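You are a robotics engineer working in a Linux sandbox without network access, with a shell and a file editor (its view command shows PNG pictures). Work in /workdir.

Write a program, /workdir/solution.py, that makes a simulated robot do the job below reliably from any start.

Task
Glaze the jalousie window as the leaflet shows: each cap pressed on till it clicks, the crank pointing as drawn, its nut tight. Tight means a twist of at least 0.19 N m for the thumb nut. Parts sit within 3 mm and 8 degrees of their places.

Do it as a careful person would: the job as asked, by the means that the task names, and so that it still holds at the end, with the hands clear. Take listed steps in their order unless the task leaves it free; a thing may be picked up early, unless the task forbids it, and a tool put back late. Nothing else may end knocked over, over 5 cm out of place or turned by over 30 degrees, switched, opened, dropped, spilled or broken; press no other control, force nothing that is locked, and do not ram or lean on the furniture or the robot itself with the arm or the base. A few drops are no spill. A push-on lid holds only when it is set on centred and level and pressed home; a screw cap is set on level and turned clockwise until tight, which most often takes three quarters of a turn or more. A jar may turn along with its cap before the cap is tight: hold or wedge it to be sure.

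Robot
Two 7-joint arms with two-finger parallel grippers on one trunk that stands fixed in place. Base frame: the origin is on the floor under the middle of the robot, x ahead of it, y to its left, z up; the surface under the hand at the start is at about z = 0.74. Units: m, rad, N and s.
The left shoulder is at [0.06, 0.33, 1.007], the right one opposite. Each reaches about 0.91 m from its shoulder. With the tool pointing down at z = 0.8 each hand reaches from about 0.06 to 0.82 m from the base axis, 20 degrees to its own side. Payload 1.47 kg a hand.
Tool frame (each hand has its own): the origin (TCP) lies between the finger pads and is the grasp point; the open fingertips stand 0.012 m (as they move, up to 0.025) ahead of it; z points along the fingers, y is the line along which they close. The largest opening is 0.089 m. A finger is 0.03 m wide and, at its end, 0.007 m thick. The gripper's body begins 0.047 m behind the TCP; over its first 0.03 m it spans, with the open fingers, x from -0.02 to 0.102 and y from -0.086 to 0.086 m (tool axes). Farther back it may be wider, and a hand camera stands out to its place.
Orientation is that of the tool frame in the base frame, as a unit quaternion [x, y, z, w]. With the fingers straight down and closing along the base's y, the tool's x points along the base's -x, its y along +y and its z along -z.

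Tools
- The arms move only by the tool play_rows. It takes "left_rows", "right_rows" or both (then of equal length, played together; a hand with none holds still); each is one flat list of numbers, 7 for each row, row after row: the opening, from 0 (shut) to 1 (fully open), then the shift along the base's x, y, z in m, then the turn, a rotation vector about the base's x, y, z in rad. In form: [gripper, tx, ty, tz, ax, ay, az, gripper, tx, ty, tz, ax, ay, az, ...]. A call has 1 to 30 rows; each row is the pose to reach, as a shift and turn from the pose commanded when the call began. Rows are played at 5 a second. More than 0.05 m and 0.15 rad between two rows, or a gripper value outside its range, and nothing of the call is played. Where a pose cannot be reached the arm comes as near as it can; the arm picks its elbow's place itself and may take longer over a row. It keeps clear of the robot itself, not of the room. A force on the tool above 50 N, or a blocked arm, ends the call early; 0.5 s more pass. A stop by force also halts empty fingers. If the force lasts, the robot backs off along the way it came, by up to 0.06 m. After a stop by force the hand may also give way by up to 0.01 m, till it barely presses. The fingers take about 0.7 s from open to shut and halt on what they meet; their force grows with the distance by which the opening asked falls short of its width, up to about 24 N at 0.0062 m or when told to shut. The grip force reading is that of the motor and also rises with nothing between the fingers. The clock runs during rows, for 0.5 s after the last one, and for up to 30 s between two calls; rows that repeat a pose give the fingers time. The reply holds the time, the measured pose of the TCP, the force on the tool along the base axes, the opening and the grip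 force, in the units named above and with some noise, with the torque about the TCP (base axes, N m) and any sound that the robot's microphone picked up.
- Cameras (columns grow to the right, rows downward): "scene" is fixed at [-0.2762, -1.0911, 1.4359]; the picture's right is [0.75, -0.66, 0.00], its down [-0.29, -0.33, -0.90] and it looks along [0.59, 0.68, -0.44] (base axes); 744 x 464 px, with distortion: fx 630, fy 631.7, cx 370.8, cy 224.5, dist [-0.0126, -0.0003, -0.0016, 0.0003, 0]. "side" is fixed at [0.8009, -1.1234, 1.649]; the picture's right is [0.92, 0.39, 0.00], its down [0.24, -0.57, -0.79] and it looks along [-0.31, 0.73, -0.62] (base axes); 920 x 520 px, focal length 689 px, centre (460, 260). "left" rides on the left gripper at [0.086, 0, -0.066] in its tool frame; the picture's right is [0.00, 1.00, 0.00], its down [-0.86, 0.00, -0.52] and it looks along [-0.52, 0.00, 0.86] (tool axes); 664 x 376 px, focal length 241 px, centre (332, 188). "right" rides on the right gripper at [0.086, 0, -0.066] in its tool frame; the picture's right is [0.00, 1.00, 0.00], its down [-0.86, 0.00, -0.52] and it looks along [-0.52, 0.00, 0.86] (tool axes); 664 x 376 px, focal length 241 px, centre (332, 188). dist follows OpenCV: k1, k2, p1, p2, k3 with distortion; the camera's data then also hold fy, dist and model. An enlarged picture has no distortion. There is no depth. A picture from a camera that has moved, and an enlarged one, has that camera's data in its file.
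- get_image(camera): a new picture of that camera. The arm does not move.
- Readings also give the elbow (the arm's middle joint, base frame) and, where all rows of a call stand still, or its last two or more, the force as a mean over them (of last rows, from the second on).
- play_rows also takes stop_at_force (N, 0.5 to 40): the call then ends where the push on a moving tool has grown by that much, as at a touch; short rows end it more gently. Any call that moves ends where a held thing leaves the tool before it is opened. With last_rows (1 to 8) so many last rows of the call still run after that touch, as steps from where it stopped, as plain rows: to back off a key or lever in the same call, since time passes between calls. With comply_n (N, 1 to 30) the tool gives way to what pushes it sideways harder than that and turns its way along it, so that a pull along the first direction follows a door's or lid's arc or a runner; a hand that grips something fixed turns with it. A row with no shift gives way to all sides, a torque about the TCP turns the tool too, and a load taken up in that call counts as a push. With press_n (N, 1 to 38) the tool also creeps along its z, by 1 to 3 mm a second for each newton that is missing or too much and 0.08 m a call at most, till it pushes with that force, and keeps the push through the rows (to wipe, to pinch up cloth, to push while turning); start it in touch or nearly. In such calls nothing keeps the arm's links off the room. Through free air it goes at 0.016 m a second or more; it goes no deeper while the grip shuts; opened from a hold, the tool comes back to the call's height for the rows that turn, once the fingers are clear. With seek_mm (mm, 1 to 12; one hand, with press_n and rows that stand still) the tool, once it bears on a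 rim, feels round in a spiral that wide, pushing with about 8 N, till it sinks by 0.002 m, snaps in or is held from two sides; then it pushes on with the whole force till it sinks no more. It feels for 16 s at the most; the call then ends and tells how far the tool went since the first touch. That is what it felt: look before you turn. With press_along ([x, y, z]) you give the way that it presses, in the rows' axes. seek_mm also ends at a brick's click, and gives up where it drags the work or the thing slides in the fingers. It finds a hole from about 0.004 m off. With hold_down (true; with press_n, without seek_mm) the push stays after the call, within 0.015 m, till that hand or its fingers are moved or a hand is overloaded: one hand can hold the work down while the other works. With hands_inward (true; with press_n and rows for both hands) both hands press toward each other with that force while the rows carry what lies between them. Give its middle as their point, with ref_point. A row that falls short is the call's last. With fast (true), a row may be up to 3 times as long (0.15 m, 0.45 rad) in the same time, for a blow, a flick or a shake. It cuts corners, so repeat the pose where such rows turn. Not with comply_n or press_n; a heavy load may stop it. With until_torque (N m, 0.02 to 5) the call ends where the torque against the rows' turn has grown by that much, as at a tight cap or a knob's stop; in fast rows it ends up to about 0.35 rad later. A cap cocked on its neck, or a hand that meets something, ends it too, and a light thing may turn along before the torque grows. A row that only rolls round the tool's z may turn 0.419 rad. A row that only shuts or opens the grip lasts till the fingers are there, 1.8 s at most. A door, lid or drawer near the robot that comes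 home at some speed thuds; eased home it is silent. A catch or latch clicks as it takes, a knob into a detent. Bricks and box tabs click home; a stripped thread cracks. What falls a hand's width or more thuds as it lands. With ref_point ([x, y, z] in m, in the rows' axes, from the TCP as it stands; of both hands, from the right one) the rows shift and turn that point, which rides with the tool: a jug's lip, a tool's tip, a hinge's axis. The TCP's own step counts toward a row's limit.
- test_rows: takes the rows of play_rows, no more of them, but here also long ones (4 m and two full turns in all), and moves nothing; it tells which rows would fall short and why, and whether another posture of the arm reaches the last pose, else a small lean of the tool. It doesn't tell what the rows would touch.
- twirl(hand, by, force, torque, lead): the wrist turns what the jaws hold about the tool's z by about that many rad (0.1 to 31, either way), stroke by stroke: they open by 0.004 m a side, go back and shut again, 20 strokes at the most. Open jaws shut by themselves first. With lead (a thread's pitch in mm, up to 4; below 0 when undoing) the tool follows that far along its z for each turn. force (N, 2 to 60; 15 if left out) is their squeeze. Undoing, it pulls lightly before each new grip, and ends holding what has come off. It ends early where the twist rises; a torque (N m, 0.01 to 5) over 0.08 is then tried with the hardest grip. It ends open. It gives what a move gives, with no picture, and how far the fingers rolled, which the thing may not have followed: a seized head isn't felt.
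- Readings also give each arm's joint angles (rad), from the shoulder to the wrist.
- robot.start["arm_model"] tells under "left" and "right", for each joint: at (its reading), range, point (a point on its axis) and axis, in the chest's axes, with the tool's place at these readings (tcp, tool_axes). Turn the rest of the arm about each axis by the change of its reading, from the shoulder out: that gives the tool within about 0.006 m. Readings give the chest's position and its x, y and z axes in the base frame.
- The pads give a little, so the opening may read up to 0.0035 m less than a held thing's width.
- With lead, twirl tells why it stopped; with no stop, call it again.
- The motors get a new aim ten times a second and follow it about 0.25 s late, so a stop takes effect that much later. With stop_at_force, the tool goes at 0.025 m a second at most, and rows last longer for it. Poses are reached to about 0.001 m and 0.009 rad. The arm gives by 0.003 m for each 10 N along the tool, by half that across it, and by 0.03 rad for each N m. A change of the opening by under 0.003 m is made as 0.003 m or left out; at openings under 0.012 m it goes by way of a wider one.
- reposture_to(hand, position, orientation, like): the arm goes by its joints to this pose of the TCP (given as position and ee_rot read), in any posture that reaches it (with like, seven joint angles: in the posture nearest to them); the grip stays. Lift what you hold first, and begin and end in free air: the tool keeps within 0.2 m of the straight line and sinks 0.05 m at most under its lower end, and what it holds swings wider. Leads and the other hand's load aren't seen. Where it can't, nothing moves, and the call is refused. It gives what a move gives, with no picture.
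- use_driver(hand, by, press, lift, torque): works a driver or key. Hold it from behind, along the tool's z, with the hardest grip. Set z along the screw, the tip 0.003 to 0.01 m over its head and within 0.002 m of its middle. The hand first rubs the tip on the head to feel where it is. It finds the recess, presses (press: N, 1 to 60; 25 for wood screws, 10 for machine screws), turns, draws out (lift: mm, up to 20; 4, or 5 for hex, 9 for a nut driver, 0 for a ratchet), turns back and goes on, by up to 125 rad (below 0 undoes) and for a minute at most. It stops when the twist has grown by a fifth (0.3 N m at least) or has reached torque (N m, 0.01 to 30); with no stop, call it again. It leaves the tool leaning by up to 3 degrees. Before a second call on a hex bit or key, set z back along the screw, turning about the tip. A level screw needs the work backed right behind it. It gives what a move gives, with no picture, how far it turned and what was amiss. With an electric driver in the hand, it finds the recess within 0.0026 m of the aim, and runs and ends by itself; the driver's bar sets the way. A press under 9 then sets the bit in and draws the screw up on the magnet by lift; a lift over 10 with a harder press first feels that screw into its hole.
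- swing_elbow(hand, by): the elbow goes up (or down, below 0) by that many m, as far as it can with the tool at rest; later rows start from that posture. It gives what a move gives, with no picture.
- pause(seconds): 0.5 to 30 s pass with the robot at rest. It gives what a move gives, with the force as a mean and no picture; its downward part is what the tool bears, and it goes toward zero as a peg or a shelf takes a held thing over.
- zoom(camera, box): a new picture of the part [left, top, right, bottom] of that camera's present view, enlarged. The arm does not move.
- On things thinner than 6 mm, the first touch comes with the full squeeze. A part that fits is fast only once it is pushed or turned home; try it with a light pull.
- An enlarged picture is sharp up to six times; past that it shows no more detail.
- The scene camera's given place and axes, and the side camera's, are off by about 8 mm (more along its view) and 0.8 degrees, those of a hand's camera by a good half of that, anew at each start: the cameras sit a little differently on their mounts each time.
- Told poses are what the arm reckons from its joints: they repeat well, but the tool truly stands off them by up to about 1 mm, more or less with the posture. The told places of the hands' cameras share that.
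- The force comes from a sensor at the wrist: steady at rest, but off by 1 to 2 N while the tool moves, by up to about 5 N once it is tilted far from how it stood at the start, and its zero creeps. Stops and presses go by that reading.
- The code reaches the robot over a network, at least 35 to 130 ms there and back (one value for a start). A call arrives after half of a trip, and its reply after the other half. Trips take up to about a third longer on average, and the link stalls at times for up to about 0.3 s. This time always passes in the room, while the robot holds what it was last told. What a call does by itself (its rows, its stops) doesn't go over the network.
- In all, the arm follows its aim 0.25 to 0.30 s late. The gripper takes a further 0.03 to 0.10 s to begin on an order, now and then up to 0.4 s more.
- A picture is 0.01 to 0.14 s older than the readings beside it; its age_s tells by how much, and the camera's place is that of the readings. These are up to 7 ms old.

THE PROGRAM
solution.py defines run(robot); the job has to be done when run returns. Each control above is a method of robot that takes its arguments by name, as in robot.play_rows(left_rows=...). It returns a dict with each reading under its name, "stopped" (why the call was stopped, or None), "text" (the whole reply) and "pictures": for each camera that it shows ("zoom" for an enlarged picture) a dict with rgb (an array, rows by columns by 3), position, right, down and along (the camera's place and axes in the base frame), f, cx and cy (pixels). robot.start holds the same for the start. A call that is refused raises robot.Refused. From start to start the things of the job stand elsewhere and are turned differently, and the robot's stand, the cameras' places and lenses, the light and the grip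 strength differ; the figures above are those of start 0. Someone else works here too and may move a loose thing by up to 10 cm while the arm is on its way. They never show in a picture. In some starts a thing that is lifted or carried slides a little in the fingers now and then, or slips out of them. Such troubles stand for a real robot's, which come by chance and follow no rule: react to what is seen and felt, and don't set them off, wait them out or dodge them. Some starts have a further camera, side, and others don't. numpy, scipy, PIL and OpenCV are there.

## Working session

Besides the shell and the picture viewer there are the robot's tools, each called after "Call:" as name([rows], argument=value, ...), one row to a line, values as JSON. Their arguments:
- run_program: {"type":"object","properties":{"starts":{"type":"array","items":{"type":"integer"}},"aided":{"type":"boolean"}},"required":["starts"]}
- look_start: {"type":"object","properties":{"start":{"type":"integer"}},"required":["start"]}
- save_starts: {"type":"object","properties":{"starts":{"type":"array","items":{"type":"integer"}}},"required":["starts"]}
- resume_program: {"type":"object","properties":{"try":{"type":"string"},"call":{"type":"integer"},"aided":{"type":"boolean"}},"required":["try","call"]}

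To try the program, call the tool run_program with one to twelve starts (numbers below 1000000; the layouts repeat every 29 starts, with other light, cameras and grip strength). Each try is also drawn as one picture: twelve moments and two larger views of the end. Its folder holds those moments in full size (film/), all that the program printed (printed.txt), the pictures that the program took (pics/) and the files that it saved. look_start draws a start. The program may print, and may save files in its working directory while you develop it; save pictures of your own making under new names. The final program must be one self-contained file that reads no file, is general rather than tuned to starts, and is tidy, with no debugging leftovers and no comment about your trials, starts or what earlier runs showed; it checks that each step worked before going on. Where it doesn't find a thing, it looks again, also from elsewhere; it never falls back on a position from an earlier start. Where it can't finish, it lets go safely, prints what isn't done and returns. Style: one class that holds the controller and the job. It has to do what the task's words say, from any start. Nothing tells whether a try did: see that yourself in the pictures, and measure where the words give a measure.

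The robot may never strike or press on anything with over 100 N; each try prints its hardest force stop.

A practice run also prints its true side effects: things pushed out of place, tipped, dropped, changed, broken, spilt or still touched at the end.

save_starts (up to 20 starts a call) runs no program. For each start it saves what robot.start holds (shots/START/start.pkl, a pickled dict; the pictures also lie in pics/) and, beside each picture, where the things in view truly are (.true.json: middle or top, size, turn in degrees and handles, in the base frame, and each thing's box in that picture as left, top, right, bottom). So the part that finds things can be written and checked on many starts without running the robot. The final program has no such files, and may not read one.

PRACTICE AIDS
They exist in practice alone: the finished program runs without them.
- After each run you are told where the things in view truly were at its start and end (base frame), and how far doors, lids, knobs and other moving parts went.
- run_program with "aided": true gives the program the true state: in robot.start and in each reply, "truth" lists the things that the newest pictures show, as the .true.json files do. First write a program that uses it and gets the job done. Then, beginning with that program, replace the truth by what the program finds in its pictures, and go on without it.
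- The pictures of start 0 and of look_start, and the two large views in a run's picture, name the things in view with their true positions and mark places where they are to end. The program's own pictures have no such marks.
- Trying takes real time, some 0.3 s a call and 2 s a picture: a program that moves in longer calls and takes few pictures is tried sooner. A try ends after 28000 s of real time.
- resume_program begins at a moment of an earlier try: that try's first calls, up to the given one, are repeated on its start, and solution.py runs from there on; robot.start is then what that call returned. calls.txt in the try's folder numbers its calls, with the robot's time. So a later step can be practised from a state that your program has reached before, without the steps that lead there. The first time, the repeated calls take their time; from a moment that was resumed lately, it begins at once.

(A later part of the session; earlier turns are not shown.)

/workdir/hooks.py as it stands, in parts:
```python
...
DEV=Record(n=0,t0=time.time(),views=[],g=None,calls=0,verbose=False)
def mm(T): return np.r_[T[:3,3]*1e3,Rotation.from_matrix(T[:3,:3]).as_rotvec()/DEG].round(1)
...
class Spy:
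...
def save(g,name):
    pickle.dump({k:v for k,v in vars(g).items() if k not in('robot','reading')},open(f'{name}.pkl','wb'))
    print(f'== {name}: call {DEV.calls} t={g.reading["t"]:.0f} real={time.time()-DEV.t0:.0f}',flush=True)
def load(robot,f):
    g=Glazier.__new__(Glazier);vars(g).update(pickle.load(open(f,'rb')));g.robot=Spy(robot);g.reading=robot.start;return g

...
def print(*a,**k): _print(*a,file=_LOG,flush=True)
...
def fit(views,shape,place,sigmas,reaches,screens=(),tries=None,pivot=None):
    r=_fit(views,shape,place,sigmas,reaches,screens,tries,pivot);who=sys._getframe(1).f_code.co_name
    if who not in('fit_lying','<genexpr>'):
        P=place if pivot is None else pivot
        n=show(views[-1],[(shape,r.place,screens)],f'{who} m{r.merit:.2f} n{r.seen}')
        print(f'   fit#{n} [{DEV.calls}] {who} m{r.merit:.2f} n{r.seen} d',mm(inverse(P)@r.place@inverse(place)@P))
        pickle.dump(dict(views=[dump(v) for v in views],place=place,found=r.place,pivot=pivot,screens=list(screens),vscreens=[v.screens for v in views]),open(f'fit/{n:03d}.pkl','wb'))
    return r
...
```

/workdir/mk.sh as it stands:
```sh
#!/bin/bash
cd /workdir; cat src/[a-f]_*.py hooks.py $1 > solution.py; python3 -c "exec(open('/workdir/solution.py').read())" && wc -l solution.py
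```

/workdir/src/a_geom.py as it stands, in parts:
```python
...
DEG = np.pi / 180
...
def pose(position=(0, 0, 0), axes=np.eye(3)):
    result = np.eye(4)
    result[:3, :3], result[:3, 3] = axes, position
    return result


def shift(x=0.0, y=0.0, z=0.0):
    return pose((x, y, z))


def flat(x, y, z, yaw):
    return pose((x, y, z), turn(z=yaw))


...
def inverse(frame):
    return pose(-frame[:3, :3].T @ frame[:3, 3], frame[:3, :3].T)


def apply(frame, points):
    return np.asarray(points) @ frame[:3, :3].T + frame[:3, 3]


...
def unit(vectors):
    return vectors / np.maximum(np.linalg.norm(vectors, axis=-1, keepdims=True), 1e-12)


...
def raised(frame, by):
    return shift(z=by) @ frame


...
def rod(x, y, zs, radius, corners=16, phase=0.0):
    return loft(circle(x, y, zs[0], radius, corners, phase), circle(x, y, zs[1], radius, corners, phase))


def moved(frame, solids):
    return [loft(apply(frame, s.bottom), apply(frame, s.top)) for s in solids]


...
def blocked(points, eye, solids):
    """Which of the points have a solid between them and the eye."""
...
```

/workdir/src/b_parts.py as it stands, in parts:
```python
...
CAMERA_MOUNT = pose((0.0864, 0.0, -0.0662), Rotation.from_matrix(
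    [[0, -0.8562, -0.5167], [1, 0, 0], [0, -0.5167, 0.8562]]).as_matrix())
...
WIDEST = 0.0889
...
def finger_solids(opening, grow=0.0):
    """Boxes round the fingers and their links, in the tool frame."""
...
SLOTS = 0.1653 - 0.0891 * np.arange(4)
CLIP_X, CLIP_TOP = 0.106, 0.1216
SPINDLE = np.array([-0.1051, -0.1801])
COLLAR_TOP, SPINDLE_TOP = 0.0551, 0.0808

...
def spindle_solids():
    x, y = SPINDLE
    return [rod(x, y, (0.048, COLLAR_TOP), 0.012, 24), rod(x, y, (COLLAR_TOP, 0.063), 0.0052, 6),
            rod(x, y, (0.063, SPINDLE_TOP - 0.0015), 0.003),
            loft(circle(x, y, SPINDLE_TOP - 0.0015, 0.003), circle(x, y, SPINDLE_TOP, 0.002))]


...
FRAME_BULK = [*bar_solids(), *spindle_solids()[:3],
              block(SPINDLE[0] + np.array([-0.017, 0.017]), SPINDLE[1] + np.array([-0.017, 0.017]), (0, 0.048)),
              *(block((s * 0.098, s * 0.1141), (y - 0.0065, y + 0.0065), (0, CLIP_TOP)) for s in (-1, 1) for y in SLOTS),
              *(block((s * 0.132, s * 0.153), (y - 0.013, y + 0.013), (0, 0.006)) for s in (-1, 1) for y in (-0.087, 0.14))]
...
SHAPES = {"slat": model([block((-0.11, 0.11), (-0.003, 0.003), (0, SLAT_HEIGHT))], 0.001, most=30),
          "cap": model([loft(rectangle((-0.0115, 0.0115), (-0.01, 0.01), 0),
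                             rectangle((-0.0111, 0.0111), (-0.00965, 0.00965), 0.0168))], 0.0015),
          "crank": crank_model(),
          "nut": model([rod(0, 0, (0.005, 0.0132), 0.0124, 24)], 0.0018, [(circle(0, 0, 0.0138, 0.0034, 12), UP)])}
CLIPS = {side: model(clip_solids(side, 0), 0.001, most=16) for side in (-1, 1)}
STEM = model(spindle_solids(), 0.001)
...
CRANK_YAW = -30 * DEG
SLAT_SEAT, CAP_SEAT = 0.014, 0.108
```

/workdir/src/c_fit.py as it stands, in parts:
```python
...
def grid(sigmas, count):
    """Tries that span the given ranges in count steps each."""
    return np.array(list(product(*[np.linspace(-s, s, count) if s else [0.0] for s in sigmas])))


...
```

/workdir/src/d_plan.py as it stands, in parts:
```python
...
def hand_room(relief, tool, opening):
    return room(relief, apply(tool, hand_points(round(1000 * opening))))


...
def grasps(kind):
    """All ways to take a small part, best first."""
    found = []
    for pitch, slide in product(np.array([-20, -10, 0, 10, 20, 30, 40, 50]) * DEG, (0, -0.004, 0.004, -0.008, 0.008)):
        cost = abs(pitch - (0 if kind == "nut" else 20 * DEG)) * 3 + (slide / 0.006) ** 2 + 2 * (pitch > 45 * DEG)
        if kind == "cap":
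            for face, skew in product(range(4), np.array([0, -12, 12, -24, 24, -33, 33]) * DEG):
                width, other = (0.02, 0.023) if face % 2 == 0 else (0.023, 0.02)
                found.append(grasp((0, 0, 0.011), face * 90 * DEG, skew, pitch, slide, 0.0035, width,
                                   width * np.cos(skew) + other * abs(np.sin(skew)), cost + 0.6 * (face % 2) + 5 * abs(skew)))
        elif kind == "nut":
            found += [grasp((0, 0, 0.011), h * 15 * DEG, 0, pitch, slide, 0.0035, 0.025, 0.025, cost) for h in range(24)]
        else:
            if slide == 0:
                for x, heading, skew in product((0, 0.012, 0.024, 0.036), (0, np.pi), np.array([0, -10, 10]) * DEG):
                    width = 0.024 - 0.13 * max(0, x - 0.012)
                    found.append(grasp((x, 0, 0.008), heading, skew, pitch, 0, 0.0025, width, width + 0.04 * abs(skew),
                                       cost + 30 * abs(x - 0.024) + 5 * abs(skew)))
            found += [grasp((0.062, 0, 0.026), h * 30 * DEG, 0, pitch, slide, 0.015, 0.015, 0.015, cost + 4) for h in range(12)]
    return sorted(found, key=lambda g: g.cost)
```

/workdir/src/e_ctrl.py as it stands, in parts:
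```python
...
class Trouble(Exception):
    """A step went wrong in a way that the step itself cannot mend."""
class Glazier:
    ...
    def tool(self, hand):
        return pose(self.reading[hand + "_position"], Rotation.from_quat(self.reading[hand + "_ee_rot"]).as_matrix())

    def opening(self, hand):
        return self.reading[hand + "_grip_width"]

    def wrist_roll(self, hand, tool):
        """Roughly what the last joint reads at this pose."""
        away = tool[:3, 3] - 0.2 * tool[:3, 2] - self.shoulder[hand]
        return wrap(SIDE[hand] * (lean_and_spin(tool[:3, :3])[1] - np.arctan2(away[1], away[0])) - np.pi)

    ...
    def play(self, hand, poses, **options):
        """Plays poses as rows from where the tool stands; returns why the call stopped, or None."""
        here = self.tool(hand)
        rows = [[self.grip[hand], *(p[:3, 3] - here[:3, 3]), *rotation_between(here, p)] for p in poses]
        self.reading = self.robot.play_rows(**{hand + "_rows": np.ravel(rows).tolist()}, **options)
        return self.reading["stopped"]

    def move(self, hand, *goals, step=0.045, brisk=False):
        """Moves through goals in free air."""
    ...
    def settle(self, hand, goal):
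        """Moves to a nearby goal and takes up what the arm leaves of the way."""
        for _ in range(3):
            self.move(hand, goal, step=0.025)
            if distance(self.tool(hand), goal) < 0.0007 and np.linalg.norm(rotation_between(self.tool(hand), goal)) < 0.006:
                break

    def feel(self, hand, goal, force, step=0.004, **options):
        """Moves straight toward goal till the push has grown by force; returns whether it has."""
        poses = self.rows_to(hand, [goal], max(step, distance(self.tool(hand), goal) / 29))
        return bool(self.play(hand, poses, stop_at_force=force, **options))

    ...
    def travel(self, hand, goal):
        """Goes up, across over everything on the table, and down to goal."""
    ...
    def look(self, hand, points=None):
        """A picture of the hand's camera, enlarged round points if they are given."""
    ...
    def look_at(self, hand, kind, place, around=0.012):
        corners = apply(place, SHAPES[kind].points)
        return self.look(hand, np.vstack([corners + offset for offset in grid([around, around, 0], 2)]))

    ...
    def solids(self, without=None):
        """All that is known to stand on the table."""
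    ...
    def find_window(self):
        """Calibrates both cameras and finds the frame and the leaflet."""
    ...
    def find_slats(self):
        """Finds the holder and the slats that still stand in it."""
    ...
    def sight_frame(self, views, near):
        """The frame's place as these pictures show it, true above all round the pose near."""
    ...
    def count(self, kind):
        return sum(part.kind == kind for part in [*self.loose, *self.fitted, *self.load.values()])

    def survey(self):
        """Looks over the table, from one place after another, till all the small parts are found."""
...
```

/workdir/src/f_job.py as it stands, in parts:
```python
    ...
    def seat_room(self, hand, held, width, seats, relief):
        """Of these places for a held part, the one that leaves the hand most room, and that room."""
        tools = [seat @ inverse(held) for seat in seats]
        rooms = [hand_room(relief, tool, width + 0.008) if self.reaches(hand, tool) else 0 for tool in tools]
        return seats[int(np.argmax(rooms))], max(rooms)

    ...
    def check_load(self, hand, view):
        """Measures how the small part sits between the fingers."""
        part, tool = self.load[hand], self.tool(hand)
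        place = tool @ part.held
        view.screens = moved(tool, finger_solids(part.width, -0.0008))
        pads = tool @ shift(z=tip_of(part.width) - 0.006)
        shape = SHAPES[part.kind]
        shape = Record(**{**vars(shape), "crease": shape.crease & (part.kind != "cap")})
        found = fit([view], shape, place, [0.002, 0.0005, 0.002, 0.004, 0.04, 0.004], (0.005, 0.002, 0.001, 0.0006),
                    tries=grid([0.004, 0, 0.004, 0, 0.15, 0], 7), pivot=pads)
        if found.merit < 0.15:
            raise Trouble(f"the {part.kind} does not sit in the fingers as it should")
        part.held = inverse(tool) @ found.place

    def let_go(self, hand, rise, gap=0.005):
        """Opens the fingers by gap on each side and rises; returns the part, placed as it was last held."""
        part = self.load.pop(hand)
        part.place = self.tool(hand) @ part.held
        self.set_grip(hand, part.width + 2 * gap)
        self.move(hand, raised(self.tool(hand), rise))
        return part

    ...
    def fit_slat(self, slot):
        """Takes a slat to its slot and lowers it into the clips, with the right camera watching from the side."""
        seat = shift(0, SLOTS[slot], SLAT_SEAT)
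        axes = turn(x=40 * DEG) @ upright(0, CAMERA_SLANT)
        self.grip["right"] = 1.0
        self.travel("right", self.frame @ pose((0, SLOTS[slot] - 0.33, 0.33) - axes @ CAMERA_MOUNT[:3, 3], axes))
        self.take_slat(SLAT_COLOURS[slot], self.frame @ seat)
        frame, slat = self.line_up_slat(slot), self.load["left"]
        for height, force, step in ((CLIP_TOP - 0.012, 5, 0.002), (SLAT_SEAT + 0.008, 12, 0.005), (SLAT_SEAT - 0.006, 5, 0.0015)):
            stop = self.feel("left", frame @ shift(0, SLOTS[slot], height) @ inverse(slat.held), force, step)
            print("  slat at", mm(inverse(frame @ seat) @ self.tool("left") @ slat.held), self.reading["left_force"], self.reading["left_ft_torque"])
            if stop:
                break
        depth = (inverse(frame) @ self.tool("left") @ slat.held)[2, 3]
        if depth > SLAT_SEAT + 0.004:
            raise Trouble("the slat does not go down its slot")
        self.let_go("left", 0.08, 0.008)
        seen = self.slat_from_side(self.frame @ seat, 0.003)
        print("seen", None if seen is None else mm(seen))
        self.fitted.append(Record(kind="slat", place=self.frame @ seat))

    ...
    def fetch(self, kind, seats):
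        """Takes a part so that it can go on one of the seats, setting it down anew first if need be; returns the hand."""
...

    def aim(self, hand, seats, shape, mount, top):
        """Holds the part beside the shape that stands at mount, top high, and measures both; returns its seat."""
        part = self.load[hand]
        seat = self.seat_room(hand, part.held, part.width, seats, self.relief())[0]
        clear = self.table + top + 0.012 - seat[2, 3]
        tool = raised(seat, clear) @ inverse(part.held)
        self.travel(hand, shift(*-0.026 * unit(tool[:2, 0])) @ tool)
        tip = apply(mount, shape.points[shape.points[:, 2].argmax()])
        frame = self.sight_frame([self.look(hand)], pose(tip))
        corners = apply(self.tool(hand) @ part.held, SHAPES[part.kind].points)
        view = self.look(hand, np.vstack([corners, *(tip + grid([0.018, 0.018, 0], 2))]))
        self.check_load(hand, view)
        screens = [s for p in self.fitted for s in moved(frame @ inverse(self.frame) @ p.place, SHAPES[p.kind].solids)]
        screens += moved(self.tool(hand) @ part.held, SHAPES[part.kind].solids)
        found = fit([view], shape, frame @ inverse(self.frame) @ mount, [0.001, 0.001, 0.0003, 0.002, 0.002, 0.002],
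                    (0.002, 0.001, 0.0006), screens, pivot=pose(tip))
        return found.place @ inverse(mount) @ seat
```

View /workdir/start0/pics/000_scene.png

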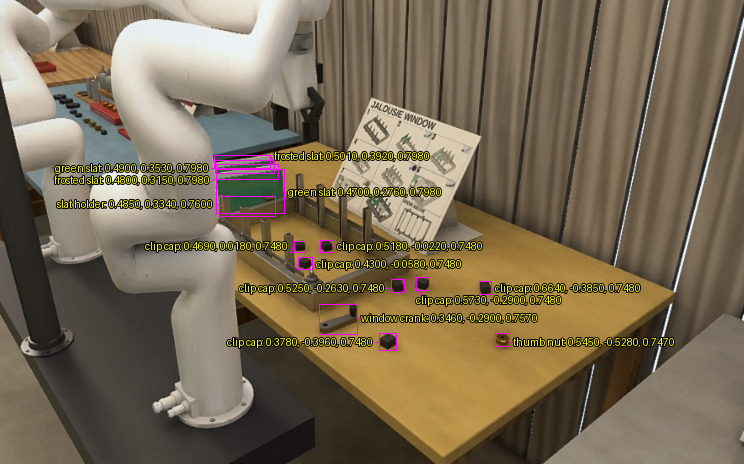

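```bash
cd /workdir; cp -r src old/src_$(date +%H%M); python3 - <<'E'
import re
def sub(f,a,b,n=1):
    s=open(f).read(); assert s.count(a)>=1,(f,a); open(f,'w').write(s.replace(a,b) if n==0 else s.replace(a,b,n))
sub('src/b_parts.py','SLAT_SEAT, CAP_SEAT = 0.014, 0.108','SLAT_SEAT, CAP_SEAT, NUT_SEAT = 0.014, 0.114, 0.0671\nTHREAD_PITCH, NUT_TORQUE = 1.0, 0.25')
sub('src/b_parts.py','COLLAR_TOP, SPINDLE_TOP = 0.0551, 0.0808','COLLAR_TOP, HEXAGON_TOP, SPINDLE_TOP = 0.0551, 0.063, 0.0808')
sub('src/b_parts.py','(COLLAR_TOP, 0.063), 0.0052','(COLLAR_TOP, HEXAGON_TOP), 0.0052')
sub('src/b_parts.py','rod(x, y, (0.063, SPINDLE_TOP','rod(x, y, (HEXAGON_TOP, SPINDLE_TOP')
sub('src/d_plan.py','cost + 30 * abs(x - 0.024) + 5 * abs(skew)','cost + 60 * x + 5 * abs(skew)')
sub('src/e_ctrl.py','''        return self.reading["stopped"]

''','''        if hand in self.load and ("left the tool" in (self.reading["stopped"] or "") or not self.holds(hand)):
            raise Trouble(f"the {self.load[hand].kind} slipped from the fingers")
        return self.reading["stopped"]

''')
sub('src/e_ctrl.py','''    def wrist_roll(''','''    def holds(self, hand):
        return self.opening(hand) > max(0.002, self.load[hand].width - 0.008)

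    def heard(self, *sounds):
        return any(sound in line for line in self.reading["text"].splitlines() if "heard" in line for sound in sounds)

    def wrist_roll(''')
s=open('src/f_job.py').read()
i=s.index('    def aim(')
s=s[:i]+'''    def aim(self, hand, seats, shape, mount, top):
        """Holds the part beside the shape that stands at mount, top high, and measures both; returns its seat."""
        part, relief = self.load[hand], self.relief()
        seat = self.seat_room(hand, part.held, part.width, seats, relief)[0]
        over = raised(seat, self.table + top + 0.012 - seat[2, 3]) @ inverse(part.held)
        points = apply(mount, shape.points)
        tip = np.array([*seat[:2, 3], self.table + top])

        def hidden(tool):
            screens = moved(tool @ part.held, SHAPES[part.kind].solids) + moved(tool, finger_solids(part.width))
            return (blocked(points[points[:, 2] > tip[2] - 0.02], (tool @ CAMERA_MOUNT)[:3, 3], screens).mean().round(1)
                    + (hand_room(relief, tool, part.width) < 3))

        self.travel(hand, min((shift(*x * unit(over[:2, 0]) + y * over[:2, 1]) @ over
                               for x, y in ((-0.026, 0), (-0.015, 0.024), (-0.015, -0.024), (0, 0))), key=hidden))
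        frame = self.sight_frame([self.look(hand)], pose(tip))
        corners = apply(self.tool(hand) @ part.held, SHAPES[part.kind].points)
        view = self.look(hand, np.vstack([corners, *(tip + grid([0.018, 0.018, 0], 2))]))
        self.check_load(hand, view)
        screens = [s for p in self.fitted for s in moved(frame @ inverse(self.frame) @ p.place, SHAPES[p.kind].solids)]
        screens += moved(self.tool(hand) @ part.held, SHAPES[part.kind].solids)
        found = fit([view], shape, frame @ inverse(self.frame) @ mount, [0.001, 0.001, 0.0003, 0.002, 0.002, 0.002],
                    (0.002, 0.001, 0.0006), screens, pivot=pose(tip))
        return found.place @ inverse(mount) @ seat

    def lower(self, hand, seat, height, force, step=0.001):
        """Lowers the held part toward this height over its seat, till it bears; returns the height that it got to."""
        held = self.load[hand].held
        self.feel(hand, raised(seat, height) @ inverse(held), force, step)
        return (self.tool(hand) @ held)[2, 3] - seat[2, 3]

    def slip_over(self, hand, seat, rim):
        """Gets the held part past a rim that high over its seat, feeling round if it bears on it; returns the seat."""
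        for x, y in ((0, 0), (1, 0), (-1, 0), (0, 1), (0, -1), (1, 1), (-1, 1), (-1, -1), (1, -1)):
            tried = shift(0.0014 * x, 0.0014 * y) @ seat
            self.settle(hand, raised(tried, rim + 0.003) @ inverse(self.load[hand].held))
            if self.lower(hand, tried, rim - 0.005, 3) < rim - 0.0035:
                return tried
            self.move(hand, raised(self.tool(hand), 0.004))
        raise Trouble(f"the {self.load[hand].kind} does not go on")

    def sight_fitted(self, hand, kind, seat):
        """How the part that was just let go stands off its seat (a pose), or None if it is not there."""
        view = self.look_at(hand, kind, seat)
        found = fit([view], SHAPES[kind], seat, [0.002, 0.002, 0.003, 0.05, 0.05, 0.05 * (kind != "nut")],
                    (0.004, 0.002, 0.001), self.solids()[len(FRAME_BULK):], grid([0, 0, 0.006, 0, 0, 0], 9))
        return inverse(seat) @ found.place if found.merit > 0.2 else None

    def fit_cap(self, side, slot):
        """Sets a cap on its clip and presses it till it clicks."""
        mount = self.frame @ shift(0, SLOTS[slot])
        place = mount @ shift(side * CLIP_X, 0, CAP_SEAT)
        seats = [place, place @ flat(0, 0, 0, np.pi)]
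        hand = self.fetch("cap", seats)
        seat = self.slip_over(hand, self.aim(hand, seats, CLIPS[side], mount, CLIP_TOP), CLIP_TOP - CAP_SEAT)
        self.lower(hand, seat, -0.008, 13)
        clicked = self.heard("snap", "click")
        self.let_go(hand, 0.03)
        self.sight_fitted(hand, "cap", seat)
        if not clicked:
            raise Trouble("the cap has not clicked")
        self.fitted.append(Record(kind="cap", place=place))

    def fit_crank(self):
        """Sets the crank on the spindle's hexagon, pointing as drawn."""
        place = self.frame @ flat(*SPINDLE, COLLAR_TOP, CRANK_YAW)
        hand = self.fetch("crank", [place])
        seat = self.slip_over(hand, self.aim(hand, [place], STEM, self.frame, SPINDLE_TOP), SPINDLE_TOP - COLLAR_TOP)
        self.lower(hand, seat, HEXAGON_TOP - COLLAR_TOP + 0.002, 3, 0.003)
        if self.lower(hand, seat, -0.004, 5) > 0.003:
            self.play(hand, [self.tool(hand)] * 5, press_n=10, seek_mm=2, press_along=[0, 0, -1])
        if self.lower(hand, seat, -0.004, 6) > 0.003:
            raise Trouble("the crank does not go down on the hexagon")
        self.let_go(hand, 0.04)
        self.sight_fitted(hand, "crank", seat)
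        self.fitted.append(Record(kind="crank", place=place))

    def set_nut(self):
        """Sets the nut on the spindle's thread."""
        seats = [self.frame @ flat(*SPINDLE, NUT_SEAT, k * 30 * DEG) for k in range(12)]
        hand = self.fetch("nut", seats)
        seat = self.aim(hand, seats, STEM, self.frame, SPINDLE_TOP)
        self.settle(hand, raised(seat, SPINDLE_TOP - NUT_SEAT + 0.003) @ inverse(self.load[hand].held))
        self.lower(hand, seat, 0, 3)
        return hand, seat
'''
s=s.replace('''        found = fit([view], shape, place, [0.002, 0.0005, 0.002, 0.004, 0.04, 0.004], (0.005, 0.002, 0.001, 0.0006),
                    tries=grid([0.004, 0, 0.004, 0, 0.15, 0], 7), pivot=pads)''','''        sigmas = [0.002, 0.0005, 0.002, *{"cap": (0.004, 0.04, 0.004), "crank": (0.015, 0.04, 0.03), "nut": (0.01, 0.04, 0)}[part.kind]]
        found = fit([view], shape, place, sigmas, (0.005, 0.002, 0.001, 0.0006),
                    tries=grid([0.004, 0, 0.004, 0, 0.15, 0], 7), pivot=pads)''')
s=s.replace('''            print("  slat at", mm(inverse(frame @ seat) @ self.tool("left") @ slat.held), self.reading["left_force"], self.reading["left_ft_torque"])
''','').replace('''        print("seen", None if seen is None else mm(seen))
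''','')
open('src/f_job.py','w').write(s)
E
cat >> hooks.py <<'E'
def truth(g,*names):
    for t in g.reading.get('truth') or DEV.truth or []:
        if any(n in t['name'] for n in names): print('   truth',{k:v for k,v in t.items() if k!='box'})
DEV.truth=None
_lower=Glazier.lower
def lower(s,hand,seat,height,force,step=.001):
    r=_lower(s,hand,seat,height,force,step)
    print(f'   [{DEV.calls}] lower to {height*1e3:.1f} f{force} -> {r*1e3:.1f}',mm(inverse(seat)@s.tool(hand)@s.load[hand].held),s.reading[hand+'_force'],'STOP' if s.reading['stopped'] else '');return r
Glazier.lower=lower
E
python3 - <<'E'
import json,glob
f=glob.glob('/workdir/shots/0/pics/*.true.json') or glob.glob('/workdir/shots/0/*.true.json')
print(f); print(json.load(open(f[0])))
E
```

```text
['/workdir/shots/0/pics/000_side.true.json', '/workdir/shots/0/pics/000_scene.true.json', '/workdir/shots/0/pics/000_right.true.json', '/workdir/shots/0/pics/000_left.true.json']
{'time_s': 0.0, 'things': [{'name': 'green slat', 'centre': [0.49, 0.353, 0.798], 'size': [0.006, 0.22, 0.1], 'yaw': -105.0, 'tilt': 0, 'foot_top_z': [0.748, 0.848], 'box': [541, 124, 622, 188]}, {'name': 'green slat', 'centre': [0.47, 0.276, 0.798], 'size': [0.006, 0.22, 0.1], 'yaw': -105.0, 'tilt': 0, 'foot_top_z': [0.748, 0.848], 'box': [521, 137, 606, 198]}, {'name': 'frosted slat', 'centre': [0.501, 0.392, 0.798], 'size': [0.006, 0.22, 0.1], 'yaw': -105.0, 'tilt': 0, 'foot_top_z': [0.748, 0.848], 'box': [550, 119, 630, 182]}, {'name': 'frosted slat', 'centre': [0.48, 0.315, 0.798], 'size': [0.006, 0.22, 0.1], 'yaw': -105.0, 'tilt': 0, 'foot_top_z': [0.748, 0.848], 'box': [532, 130, 614, 196]}, {'name': 'window crank', 'centre': [0.346, -0.29, 0.757], 'size': [0.08, 0.024, 0.034], 'yaw': -8.0, 'tilt': 0, 'foot_top_z': [0.74, 0.774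], 'box': [391, 310, 430, 334]}, {'name': 'clip cap', 'centre': [0.43, -0.058, 0.748], 'size': [0.02, 0.023, 0.017], 'yaw': -169.0, 'tilt': 0, 'foot_top_z': [0.74, 0.757], 'box': [490, 255, 501, 269]}, {'name': 'clip cap', 'centre': [0.469, 0.018, 0.748], 'size': [0.02, 0.023, 0.017], 'yaw': 69.0, 'tilt': 0, 'foot_top_z': [0.74, 0.757], 'box': [518, 239, 532, 253]}, {'name': 'clip cap', 'centre': [0.664, -0.385, 0.748], 'size': [0.02, 0.023, 0.017], 'yaw': 147.0, 'tilt': 0, 'foot_top_z': [0.74, 0.757], 'box': [548, 401, 567, 421]}, {'name': 'clip cap', 'centre': [0.573, -0.29, 0.748], 'size': [0.02, 0.023, 0.017], 'yaw': 19.0, 'tilt': 0, 'foot_top_z': [0.74, 0.757], 'box': [519, 348, 531, 364]}, {'name': 'clip cap', 'centre': [0.378, -0.396, 0.748], 'size': [0.02, 0.023, 0.017], 'yaw': -85.0, 'tilt': 0, 'foot_top_z': [0.74, 0.757], 'box': [392, 356, 409, 374]}, {'name': 'clip cap', 'centre': [0.525, -0.263, 0.748], 'size': [0.02, 0.023, 0.017], 'yaw': -26.0, 'tilt': 0, 'foot_top_z': [0.74, 0.757], 'box': [496, 330, 513, 348]}, {'name': 'clip cap', 'centre': [0.518, -0.022, 0.748], 'size': [0.02, 0.023, 0.017], 'yaw': -7.0, 'tilt': 0, 'foot_top_z': [0.74, 0.757], 'box': [534, 255, 548, 270]}, {'name': 'clip cap', 'centre': [0.642, -0.029, 0.748], 'size': [0.02, 0.023, 0.017], 'yaw': -114.0, 'tilt': 0, 'foot_top_z': [0.74, 0.757], 'box': [590, 272, 606, 287]}, {'name': 'thumb nut', 'centre': [0.545, -0.528, 0.747], 'size': [0.025, 0.025, 0.014], 'yaw': -17.0, 'tilt': 0, 'foot_top_z': [0.74, 0.754], 'box': [450, 445, 466, 462]}, {'name': 'slat holder', 'centre': [0.485, 0.334, 0.76], 'size': [0.16, 0.18, 0.04], 'yaw': -105.0, 'tilt': 0, 'foot_top_z': [0.74, 0.78], 'box': [524, 166, 589, 194]}]}
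```

```bash
cd /workdir; cat > e4.py <<'E'
@guarded
def run(robot):
    g=Glazier(Spy(robot))
    g.find_window();g.find_slats();g.survey();save(g,'survey');print(mm(g.frame))
    g.fit_crank();save(g,'crank')
    o=g.robot.get_image(camera='right');DEV.truth=o.get('truth');truth(g,'crank')
    h,seat=g.set_nut();save(g,'nutset')
    p=g.load.pop(h)
    for i in range(4):
        g.reading=g.robot.twirl(hand=h,by=31 if i else 12,lead=1.0,torque=.25)
        print(mm(inverse(seat)@g.tool(h)@p.held),g.reading['t'])
        o=g.robot.get_image(camera=h);DEV.truth=o.get('truth');g.reading.pop('truth',0);truth(g,'crank','nut')
        if g.reading['stopped']: break
    save(g,'nut')
    g.grip[h]=.035/WIDEST
    g.move(h,raised(g.tool(h),.04));g.sight_fitted(h,'nut',seat)
E
./mk.sh e4.py
```

```text
1360 solution.py
```

Call:
run_program(starts=[0], aided=true)

```text
start 0: the program ran to its end; ended at 48 s after 53 calls; force stops 0; side effects: none; picture: runs/013_start0/film.png
truly, at the start (base frame, m): green slat middle [0.49, 0.353, 0.798], turned -105.0 degrees; green slat middle [0.47, 0.276, 0.798], turned -105.0 degrees; frosted slat middle [0.501, 0.392, 0.798], turned -105.0 degrees; frosted slat middle [0.48, 0.315, 0.798], turned -105.0 degrees; window crank middle [0.346, -0.29, 0.757], turned -8.0 degrees; clip cap middle [0.43, -0.058, 0.748], turned -169.0 degrees; clip cap middle [0.469, 0.018, 0.748], turned 69.0 degrees; clip cap middle [0.664, -0.385, 0.748], turned 147.0 degrees; clip cap middle [0.573, -0.29, 0.748], turned 19.0 degrees; clip cap middle [0.378, -0.396, 0.748], turned -85.0 degrees; clip cap middle [0.525, -0.263, 0.748], turned -26.0 degrees; clip cap middle [0.518, -0.022, 0.748], turned -7.0 degrees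; clip cap middle [0.642, -0.029, 0.748], turned -114.0 degrees; thumb nut middle [0.545, -0.528, 0.747], turned -17.0 degrees; slat holder middle [0.485, 0.334, 0.76], turned -105.0 degrees
truly, at the end (base frame, m): green slat middle [0.49, 0.353, 0.798], turned -105.0 degrees; green slat middle [0.47, 0.276, 0.798], turned -105.0 degrees; frosted slat middle [0.501, 0.392, 0.798], turned -105.0 degrees; frosted slat middle [0.48, 0.315, 0.798], turned -105.0 degrees; window crank middle [0.349, -0.29, 0.757], turned -9.0 degrees; clip cap middle [0.43, -0.058, 0.748], turned -169.0 degrees; clip cap middle [0.469, 0.018, 0.748], turned 69.0 degrees; clip cap middle [0.664, -0.385, 0.748], turned 147.0 degrees; clip cap middle [0.573, -0.29, 0.748], turned 19.0 degrees; clip cap middle [0.378, -0.396, 0.748], turned -85.0 degrees; clip cap middle [0.525, -0.263, 0.748], turned -26.0 degrees; clip cap middle [0.518, -0.022, 0.748], turned -7.0 degrees; clip cap middle [0.642, -0.029, 0.748], turned -114.0 degrees; thumb nut middle [0.545, -0.528, 0.747], turned -17.0 degrees; slat holder middle [0.485, 0.334, 0.76], turned -105.0 degrees
ses[:count], fast=brisk) or distance(self.tool(hand), poses[count - 1]) > 0.012:
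       ~~~~~~~~~^^^^^^^^^^^^^^^^^^^^^^^^^^^^^^^^^
  File "solution.py", line 765, in play
    raise Trouble(f"the {self.load[hand].kind} slipped from the fingers")
<run_path>.Trouble: the crank slipped from the fingers

real 76
```

```bash
cd /workdir; ./lg | grep -v '^ part#' | tail -30
```

```text
 fit#13 [44] sight_frame m0.40 n664 d [-0.1 1.2 -1.7 -0. -0. 0.1]
== survey: call 45 t=38 real=64
[464.5 -5.2 739.5 -0. -0. 0. ]
 take [45] crank at [315.5 -286.6 -7.7] right cost 0.8 pitch 20 slide 0 w 24 open 38 head -8
 [53] {'fast': False} STOP stopped in row 1 (right hand): the held thing left the tool; the commanded pose is now the measured one []
Traceback (most recent call last):
 File "solution.py", line 1332, in run
 try: f(robot)
 ~^^^^^^^
 File "solution.py", line 1349, in run
 g.fit_crank();save(g,'crank')
 ~~~~~~~~~~~^^
 File "solution.py", line 1260, in fit_crank
 hand = self.fetch("crank", [place])
 File "solution.py", line 1188, in fetch
 self.take(plan)
 ~~~~~~~~~^^^^^^
 File "solution.py", line 1328, in take
 print(f' take [{DEV.calls}]',desc(plan));_take(s,plan);print(' grip',round(s.opening(plan.hand)*1e3,1),s.reading[plan.hand+'_grasp_force'])
 ~~~~~^^^^^^^^
 File "solution.py", line 1056, in take
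 self.move(hand, raised(self.tool(hand), max(0.03, near)))
 ~~~~~~~~~^^^^^^^^^^^^^^^^^^^^^^^^^^^^^^^^^^^^^^^^^^^^^^^^
 File "solution.py", line 775, in move
 if self.play(hand, poses[:count], fast=brisk) or distance(self.tool(hand), poses[count - 1]) > 0.012:
 ~~~~~~~~~^^^^^^^^^^^^^^^^^^^^^^^^^^^^^^^^^
 File "solution.py", line 765, in play
 raise Trouble(f"the {self.load[hand].kind} slipped from the fingers")
<run_path>.Trouble: the crank slipped from the fingers
```

View /workdir/runs/013_start0/film.png

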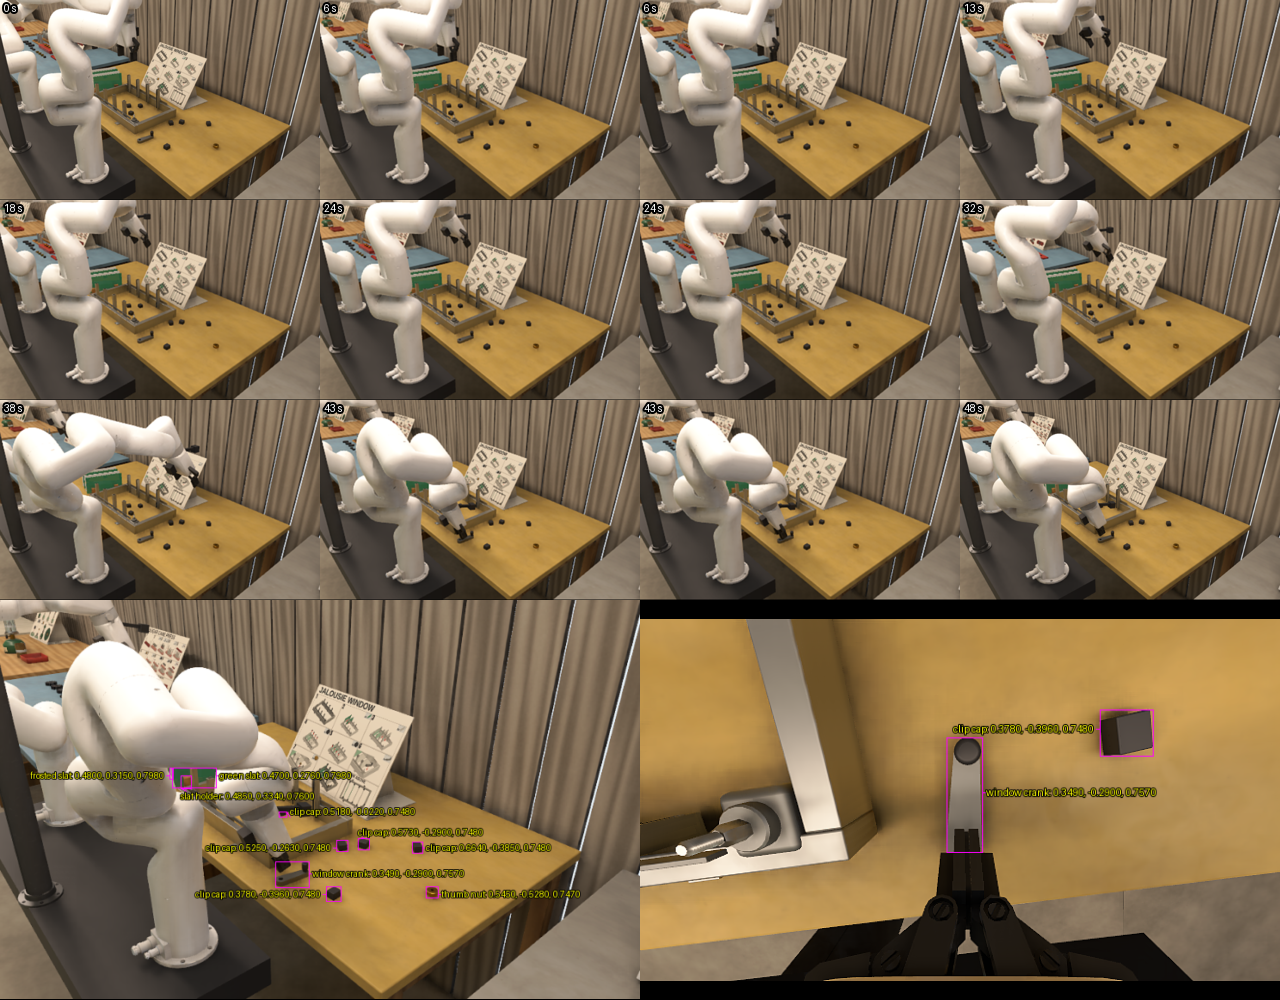

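```bash
cd /workdir; cat > e4.py <<'E'
@guarded
def run(robot):
    g=load(robot,'/workdir/runs/013_start0/survey.pkl');DEV.calls=45
    for i in range(3):
        try: g.fit_crank();break
        except Trouble as e:
            print('TROUBLE',e)
            if 'slipped' not in str(e): raise
            g.load.clear();g.survey()
    save(g,'crank')
    o=g.robot.get_image(camera='right');DEV.truth=o.get('truth');truth(g,'crank')
    h,seat=g.set_nut();save(g,'nutset')
    p=g.load.pop(h)
    for i in range(4):
        g.reading=g.robot.twirl(hand=h,by=31 if i else 12,lead=1.0,torque=.25)
        print(mm(inverse(seat)@g.tool(h)@p.held),g.reading['t'])
        o=g.robot.get_image(camera=h);DEV.truth=o.get('truth');g.reading.pop('truth',0);truth(g,'crank','nut')
        if g.reading['stopped']: break
    save(g,'nut')
    g.grip[h]=.035/WIDEST
    g.move(h,raised(g.tool(h),.04));g.sight_fitted(h,'nut',seat)
E
python3 - <<'E'
s=open('/workdir/hooks.py').read()
s=s.replace("print('   grip',round(s.opening(plan.hand)*1e3,1),s.reading[plan.hand+'_grasp_force'])","print('   grip',round(s.opening(plan.hand)*1e3,1),s.reading[plan.hand+'_grasp_force'],s.reading[plan.hand+'_force'])")
open('/workdir/hooks.py','w').write(s)
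E
./mk.sh e4.py
```

```text
1365 solution.py
```

Call:
resume_program(try="013_start0", call=45, aided=true)

```text
start 0: the program ran to its end; ended at 327 s after 52 calls; force stops 0; side effects: none; picture: runs/014_start0/film.png
truly, at the start (base frame, m): green slat middle [0.49, 0.353, 0.798], turned -105.0 degrees; green slat middle [0.47, 0.276, 0.798], turned -105.0 degrees; frosted slat middle [0.501, 0.392, 0.798], turned -105.0 degrees; frosted slat middle [0.48, 0.315, 0.798], turned -105.0 degrees; window crank middle [0.346, -0.29, 0.757], turned -8.0 degrees; clip cap middle [0.43, -0.058, 0.748], turned -169.0 degrees; clip cap middle [0.469, 0.018, 0.748], turned 69.0 degrees; clip cap middle [0.664, -0.385, 0.748], turned 147.0 degrees; clip cap middle [0.573, -0.29, 0.748], turned 19.0 degrees; clip cap middle [0.378, -0.396, 0.748], turned -85.0 degrees; clip cap middle [0.525, -0.263, 0.748], turned -26.0 degrees; clip cap middle [0.518, -0.022, 0.748], turned -7.0 degrees; clip cap middle [0.642, -0.029, 0.748], turned -114.0 degrees; thumb nut middle [0.545, -0.528, 0.747], turned -17.0 degrees; slat holder middle [0.485, 0.334, 0.76], turned -105.0 degrees
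truly, at the end (base frame, m): green slat middle [0.49, 0.353, 0.798], turned -105.0 degrees; green slat middle [0.47, 0.276, 0.798], turned -105.0 degrees; frosted slat middle [0.501, 0.392, 0.798], turned -105.0 degrees; frosted slat middle [0.48, 0.315, 0.798], turned -105.0 degrees; window crank middle [0.385, -0.2, 0.813], turned -30.0 degrees; clip cap middle [0.43, -0.058, 0.748], turned -169.0 degrees; clip cap middle [0.469, 0.018, 0.748], turned 69.0 degrees; clip cap middle [0.664, -0.385, 0.748], turned 147.0 degrees; clip cap middle [0.573, -0.29, 0.748], turned 19.0 degrees; clip cap middle [0.378, -0.396, 0.748], turned -85.0 degrees; clip cap middle [0.525, -0.263, 0.748], turned -26.0 degrees; clip cap middle [0.518, -0.022, 0.748], turned -7.0 degrees; clip cap middle [0.642, -0.029, 0.748], turned -114.0 degrees; thumb nut middle [0.36, -0.185, 0.815], turned -150.0 degrees; slat holder middle [0.485, 0.334, 0.76], turned -105.0 degrees
real 457
```

```bash
cd /workdir; W=400 ./lg | grep -v '^ part#' | tail -70
```

```text
right_position: [0.3592, -0.1852, 0.8418]
right_ee_rot: [-0.061, 0.998, -0.007, 0.015]
right_force: [-0.3, 0.3, 0.1]
right_mean force: [-0.19, 0.3, 0.03]
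right_ft_torque: [-0.05, -0.05, 0.02]
right_grip_width: 0.0375
right_grasp_force: 0.1
right_joint angles: [-0.517, -0.473, 1.031, 2.695, 0.562, 0.763, 3.063]
right_elbow: [-0.0131, -0.2372, 1.2799]
chest position: [-0.0001, -0.0, 1.007]
chest axes: [[1.0, 0.0, 0.0], [0.0, 1.0, 0.0], [0.0, 0.0, 1.0]]
fingers rolled: 19.024
strokes: 7
[1.3 -2.2 8.3 4.1 -1.8 -158. ] 205.9
 truth {'name': 'window crank', 'centre': [0.386, -0.2, 0.812], 'size': [0.08, 0.024, 0.034], 'yaw': -30.0, 'tilt': 4, 'foot_top_z': [0.792, 0.832]}
 truth {'name': 'thumb nut', 'centre': [0.36, -0.185, 0.816], 'size': [0.025, 0.025, 0.014], 'yaw': -6.0, 'tilt': 0, 'foot_top_z': [0.809, 0.823]}
 [92] twirl {'hand': 'right', 'by': 31, 'lead': 1.0, 'torque': 0.25} t: 265.2
left_position: [0.361, 0.5185, 1.07]
left_ee_rot: [0.985, 0.0, 0.173, 0.001]
left_force: [-0.4, -0.4, -0.4]
left_mean force: [-0.42, -0.43, -0.37]
left_ft_torque: [0.08, -0.08, 0.01]
left_grip_width: 0.0888
left_grasp_force: 0.1
left_joint angles: [0.344, -0.949, -0.693, 2.393, -0.508, 1.223, -0.113]
left_elbow: [-0.131, 0.434, 1.2099]
right_position: [0.3601, -0.185, 0.8392]
right_ee_rot: [-0.165, 0.986, -0.006, 0.013]
right_force: [0.0, 0.5, -0.1]
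right_mean force: [-0.03, 0.35, 0.07]
right_ft_torque: [-0.08, 0.01, 0.01]
right_grip_width: 0.0375
right_grasp_force: 0.1
right_joint angles: [-0.391, -0.384, 0.897, 2.704, 0.433, 0.709, 2.946]
right_elbow: [0.0021, -0.2621, 1.291]
chest position: [-0.0001, -0.0, 1.007]
chest axes: [[1.0, 0.0, 0.0], [0.0, 1.0, 0.0], [0.0, 0.0, 1.0]]
fingers rolled: 9.512
strokes: 6
[2.2 -1.7 5.7 3.6 -1.3 -146. ] 265.2
 truth {'name': 'window crank', 'centre': [0.385, -0.2, 0.813], 'size': [0.08, 0.024, 0.034], 'yaw': -30.0, 'tilt': 0, 'foot_top_z': [0.796, 0.83]}
 truth {'name': 'thumb nut', 'centre': [0.36, -0.185, 0.815], 'size': [0.025, 0.025, 0.014], 'yaw': -148.0, 'tilt': 0, 'foot_top_z': [0.808, 0.822]}
 [94] twirl {'hand': 'right', 'by': 31, 'lead': 1.0, 'torque': 0.25} t: 325.2
left_position: [0.361, 0.5185, 1.07]
left_ee_rot: [0.985, 0.0, 0.174, 0.001]
left_force: [-0.2, -0.3, -0.4]
left_mean force: [-0.23, -0.27, -0.35]
left_ft_torque: [0.06, -0.05, 0.01]
left_grip_width: 0.0888
left_grasp_force: 0.1
left_joint angles: [0.344, -0.949, -0.693, 2.393, -0.506, 1.223, -0.113]
left_elbow: [-0.131, 0.434, 1.2111]
right_position: [0.3599, -0.1846, 0.8386]
right_ee_rot: [0.925, 0.378, 0.014, 0.01]
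right_force: [0.0, 0.2, 0.1]
right_mean force: [0.01, 0.36, 0.08]
right_ft_torque: [-0.04, 0.01, 0.0]
right_grip_width: 0.0375
right_grasp_force: 0.1
right_joint angles: [0.237, -0.26, 0.236, 2.724, 0.061, 0.644, -0.358]
right_elbow: [0.0319, -0.324, 1.303]
chest position: [-0.0001, -0.0, 1.007]
chest axes: [[1.0, 0.0, 0.0], [0.0, 1.0, 0.0], [0.0, 0.0, 1.0]]
fingers rolled: 6.266
strokes: 7
[0.2 -0.9 5.1 -1.6 -0.1 59.4] 325.2
 truth {'name': 'window crank', 'centre': [0.385, -0.2, 0.813], 'size': [0.08, 0.024, 0.034], 'yaw': -30.0, 'tilt': 0, 'foot_top_z': [0.796, 0.83]}
 truth {'name': 'thumb nut', 'centre': [0.36, -0.185, 0.815], 'size': [0.025, 0.025, 0.014], 'yaw': -150.0, 'tilt': 0, 'foot_top_z': [0.808, 0.822]}
== nut: call 95 t=325 real=454
 fit#14 [97] sight_fitted m0.51 n92 d [0.1 -0.9 1.9 -0.2 1.2 -0. ]
```

```bash
cd /workdir; W=300 ./lg | grep -v -E '^(left_|chest|right_(elbow|ee_rot|mean))' | head -62; ls runs/014_start0/fit
```

```text
 take [45] crank at [315.5 -286.6 -7.7] right cost 0.8 pitch 20 slide 0 w 24 open 38 head -8
 part#1 crank True m0.74 g0.95 n121 [317. -284.6 739.8 -7.4]
 [51] {'fast': False} STOP stopped in row 1 (right hand): the held thing left the tool; the commanded pose is now the measured one []
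TROUBLE the crank slipped from the fingers
 fit#2 [54] sight_frame m0.36 n1120 d [0.2 0.7 0.2 0. -0.1 0.1]
 fit#3 [56] sight_frame m0.39 n661 d [-0.3 1.1 -0.7 -0. -0. 0.1]
 part#4 crank True m0.47 g0.76 n204 [315.3 -284.9 739.6 -6.7]
 take [57] crank at [315.3 -284.9 -6.7] right cost 0.8 pitch 20 slide 0 w 24 open 38 head -7
 part#5 crank True m0.49 g0.95 n120 [316. -283.6 739.9 -6.6]
 grip 24.3 23.9 [0.1, 0.1, -0.2]
 fit#6 [66] sight_frame m0.32 n369 d [0.4 1.1 -0.4 -0.1 0.1 0. ]
 fit#7 [67] check_load m0.66 n108 d [0.8 0. -0.4 -0. -0.3 -0.2]
 fit#8 [67] aim m0.40 n204 d [-0.2 0.1 0.1 0. 0. -0. ]
 [69] lower to 20.7 f3 -> 20.5 [0.1 -0.1 20.5 0.2 0. -0.2] [0.1, 0.2, -0.3] 
 [70] lower to 9.9 f3 -> 10.3 [0.1 -0.4 10.3 -0.1 -0.1 0. ] [0.0, 0.1, -0.4] 
 [71] {f: 5} STOP row 12 force []
 [71] lower to -4.0 f5 -> 2.0 [0.4 -0.2 2. -0.1 -0.1 0. ] [-0.3, 0.0, 0.7] STOP
 [72] {f: 6} STOP row 4 force []
 [72] lower to -4.0 f6 -> 2.0 [0.4 -0.1 2. -0.1 -0.1 0. ] [-0.1, -0.1, 0.3] STOP
 fit#9 [75] sight_fitted m0.41 n126 d [-0.1 0.2 2.3 0. 0.7 0. ]
== crank: call 75 t=77 real=97
 truth {'name': 'window crank', 'centre': [0.387, -0.2, 0.811], 'size': [0.08, 0.024, 0.034], 'yaw': -30.0, 'tilt': 6, 'foot_top_z': [0.79, 0.832]}
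 take [76] nut at [543.1 -528.9 -0. ] right cost 0.0 pitch 0 slide 0 w 25 open 39 head -15
 part#10 nut True m0.43 g0.00 n92 [544.7 -527.2 739.6 -0. ]
 grip 24.8 23.9 [-0.1, 0.2, -0.2]
 fit#11 [84] sight_frame m0.39 n348 d [0.1 1.5 -0.9 -0. 0. 0.1]
 fit#12 [85] check_load m0.32 n84 d [-0.4 -0.7 -0.3 -0.1 -1.2 0. ]
 fit#13 [85] aim m0.33 n52 d [-0. -0.1 0. 0. -0. 0. ]
 [87] {f: 3} STOP row 6 force []
 [87] lower to 0.0 f3 -> 13.7 [0.5 0.4 13.7 0.1 -0. -0.1] [-0.2, -0.1, -0.4] STOP
== nutset: call 87 t=93 real=123
 [88] twirl {'hand': 'right', 'by': 12, 'lead': 1.0, 'torque': 0.25} t: 142.0
right_position: [0.3609, -0.1844, 0.8458]
right_force: [-0.1, 0.1, 0.0]
right_ft_torque: [-0.03, -0.01, 0.02]
right_grip_width: 0.0381
right_grasp_force: 0.0
right_joint angles: [0.496, -0.264, -0.037, 2.707, -0.051, 0.682, 0.195]
fingers rolled: 12.008
strokes: 6
[1.1 -0.3 12.3 -1. 0.1 32.3] 142.0
 truth {'name': 'window crank', 'centre': [0.387, -0.2, 0.811], 'size': [0.08, 0.024, 0.034], 'yaw': -30.0, 'tilt': 6, 'foot_top_z': [0.79, 0.832]}
 truth {'name': 'thumb nut', 'centre': [0.36, -0.185, 0.819], 'size': [0.025, 0.025, 0.014], 'yaw': 13.0, 'tilt': 0, 'foot_top_z': [0.812, 0.826]}
 [90] twirl {'hand': 'right', 'by': 31, 'lead': 1.0, 'torque': 0.25} t: 205.9
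right_position: [0.3592, -0.1852, 0.8418]
right_force: [-0.3, 0.3, 0.1]
right_ft_torque: [-0.05, -0.05, 0.02]
right_grip_width: 0.0375
right_grasp_force: 0.1
right_joint angles: [-0.517, -0.473, 1.031, 2.695, 0.562, 0.763, 3.063]
fingers rolled: 19.024
strokes: 7
[1.3 -2.2 8.3 4.1 -1.8 -158. ] 205.9
 truth {'name': 'window crank', 'centre': [0.386, -0.2, 0.812], 'size': [0.08, 0.024, 0.034], 'yaw': -30.0, 'tilt': 4, 'foot_top_z': [0.792, 0.832]}
 truth {'name': 'thumb nut', 'centre': [0.36, -0.185, 0.816], 'size': [0.025, 0.025, 0.014], 'yaw': -6.0, 'tilt': 0, 'foot_top_z': [0.809, 0.823]}
 [92] twirl {'hand': 'right', 'by': 31, 'lead': 1.0, 'torque': 0.25} t: 265.2
right_position: [0.3601, -0.185, 0.8392]
right_force: [0.0, 0.5, -0.1]
right_ft_torque: [-0.08, 0.01, 0.01]
right_grip_width: 0.0375
right_grasp_force: 0.1
right_joint angles: [-0.391, -0.384, 0.897, 2.704, 0.433, 0.709, 2.946]
001.jpg
002.jpg
002.pkl
003.jpg
003.pkl
004.jpg
005.jpg
006.jpg
006.pkl
007.jpg
007.pkl
008.jpg
008.pkl
009.jpg
009.pkl
010.jpg
011.jpg
011.pkl
012.jpg
012.pkl
013.jpg
013.pkl
014.jpg
014.pkl
```

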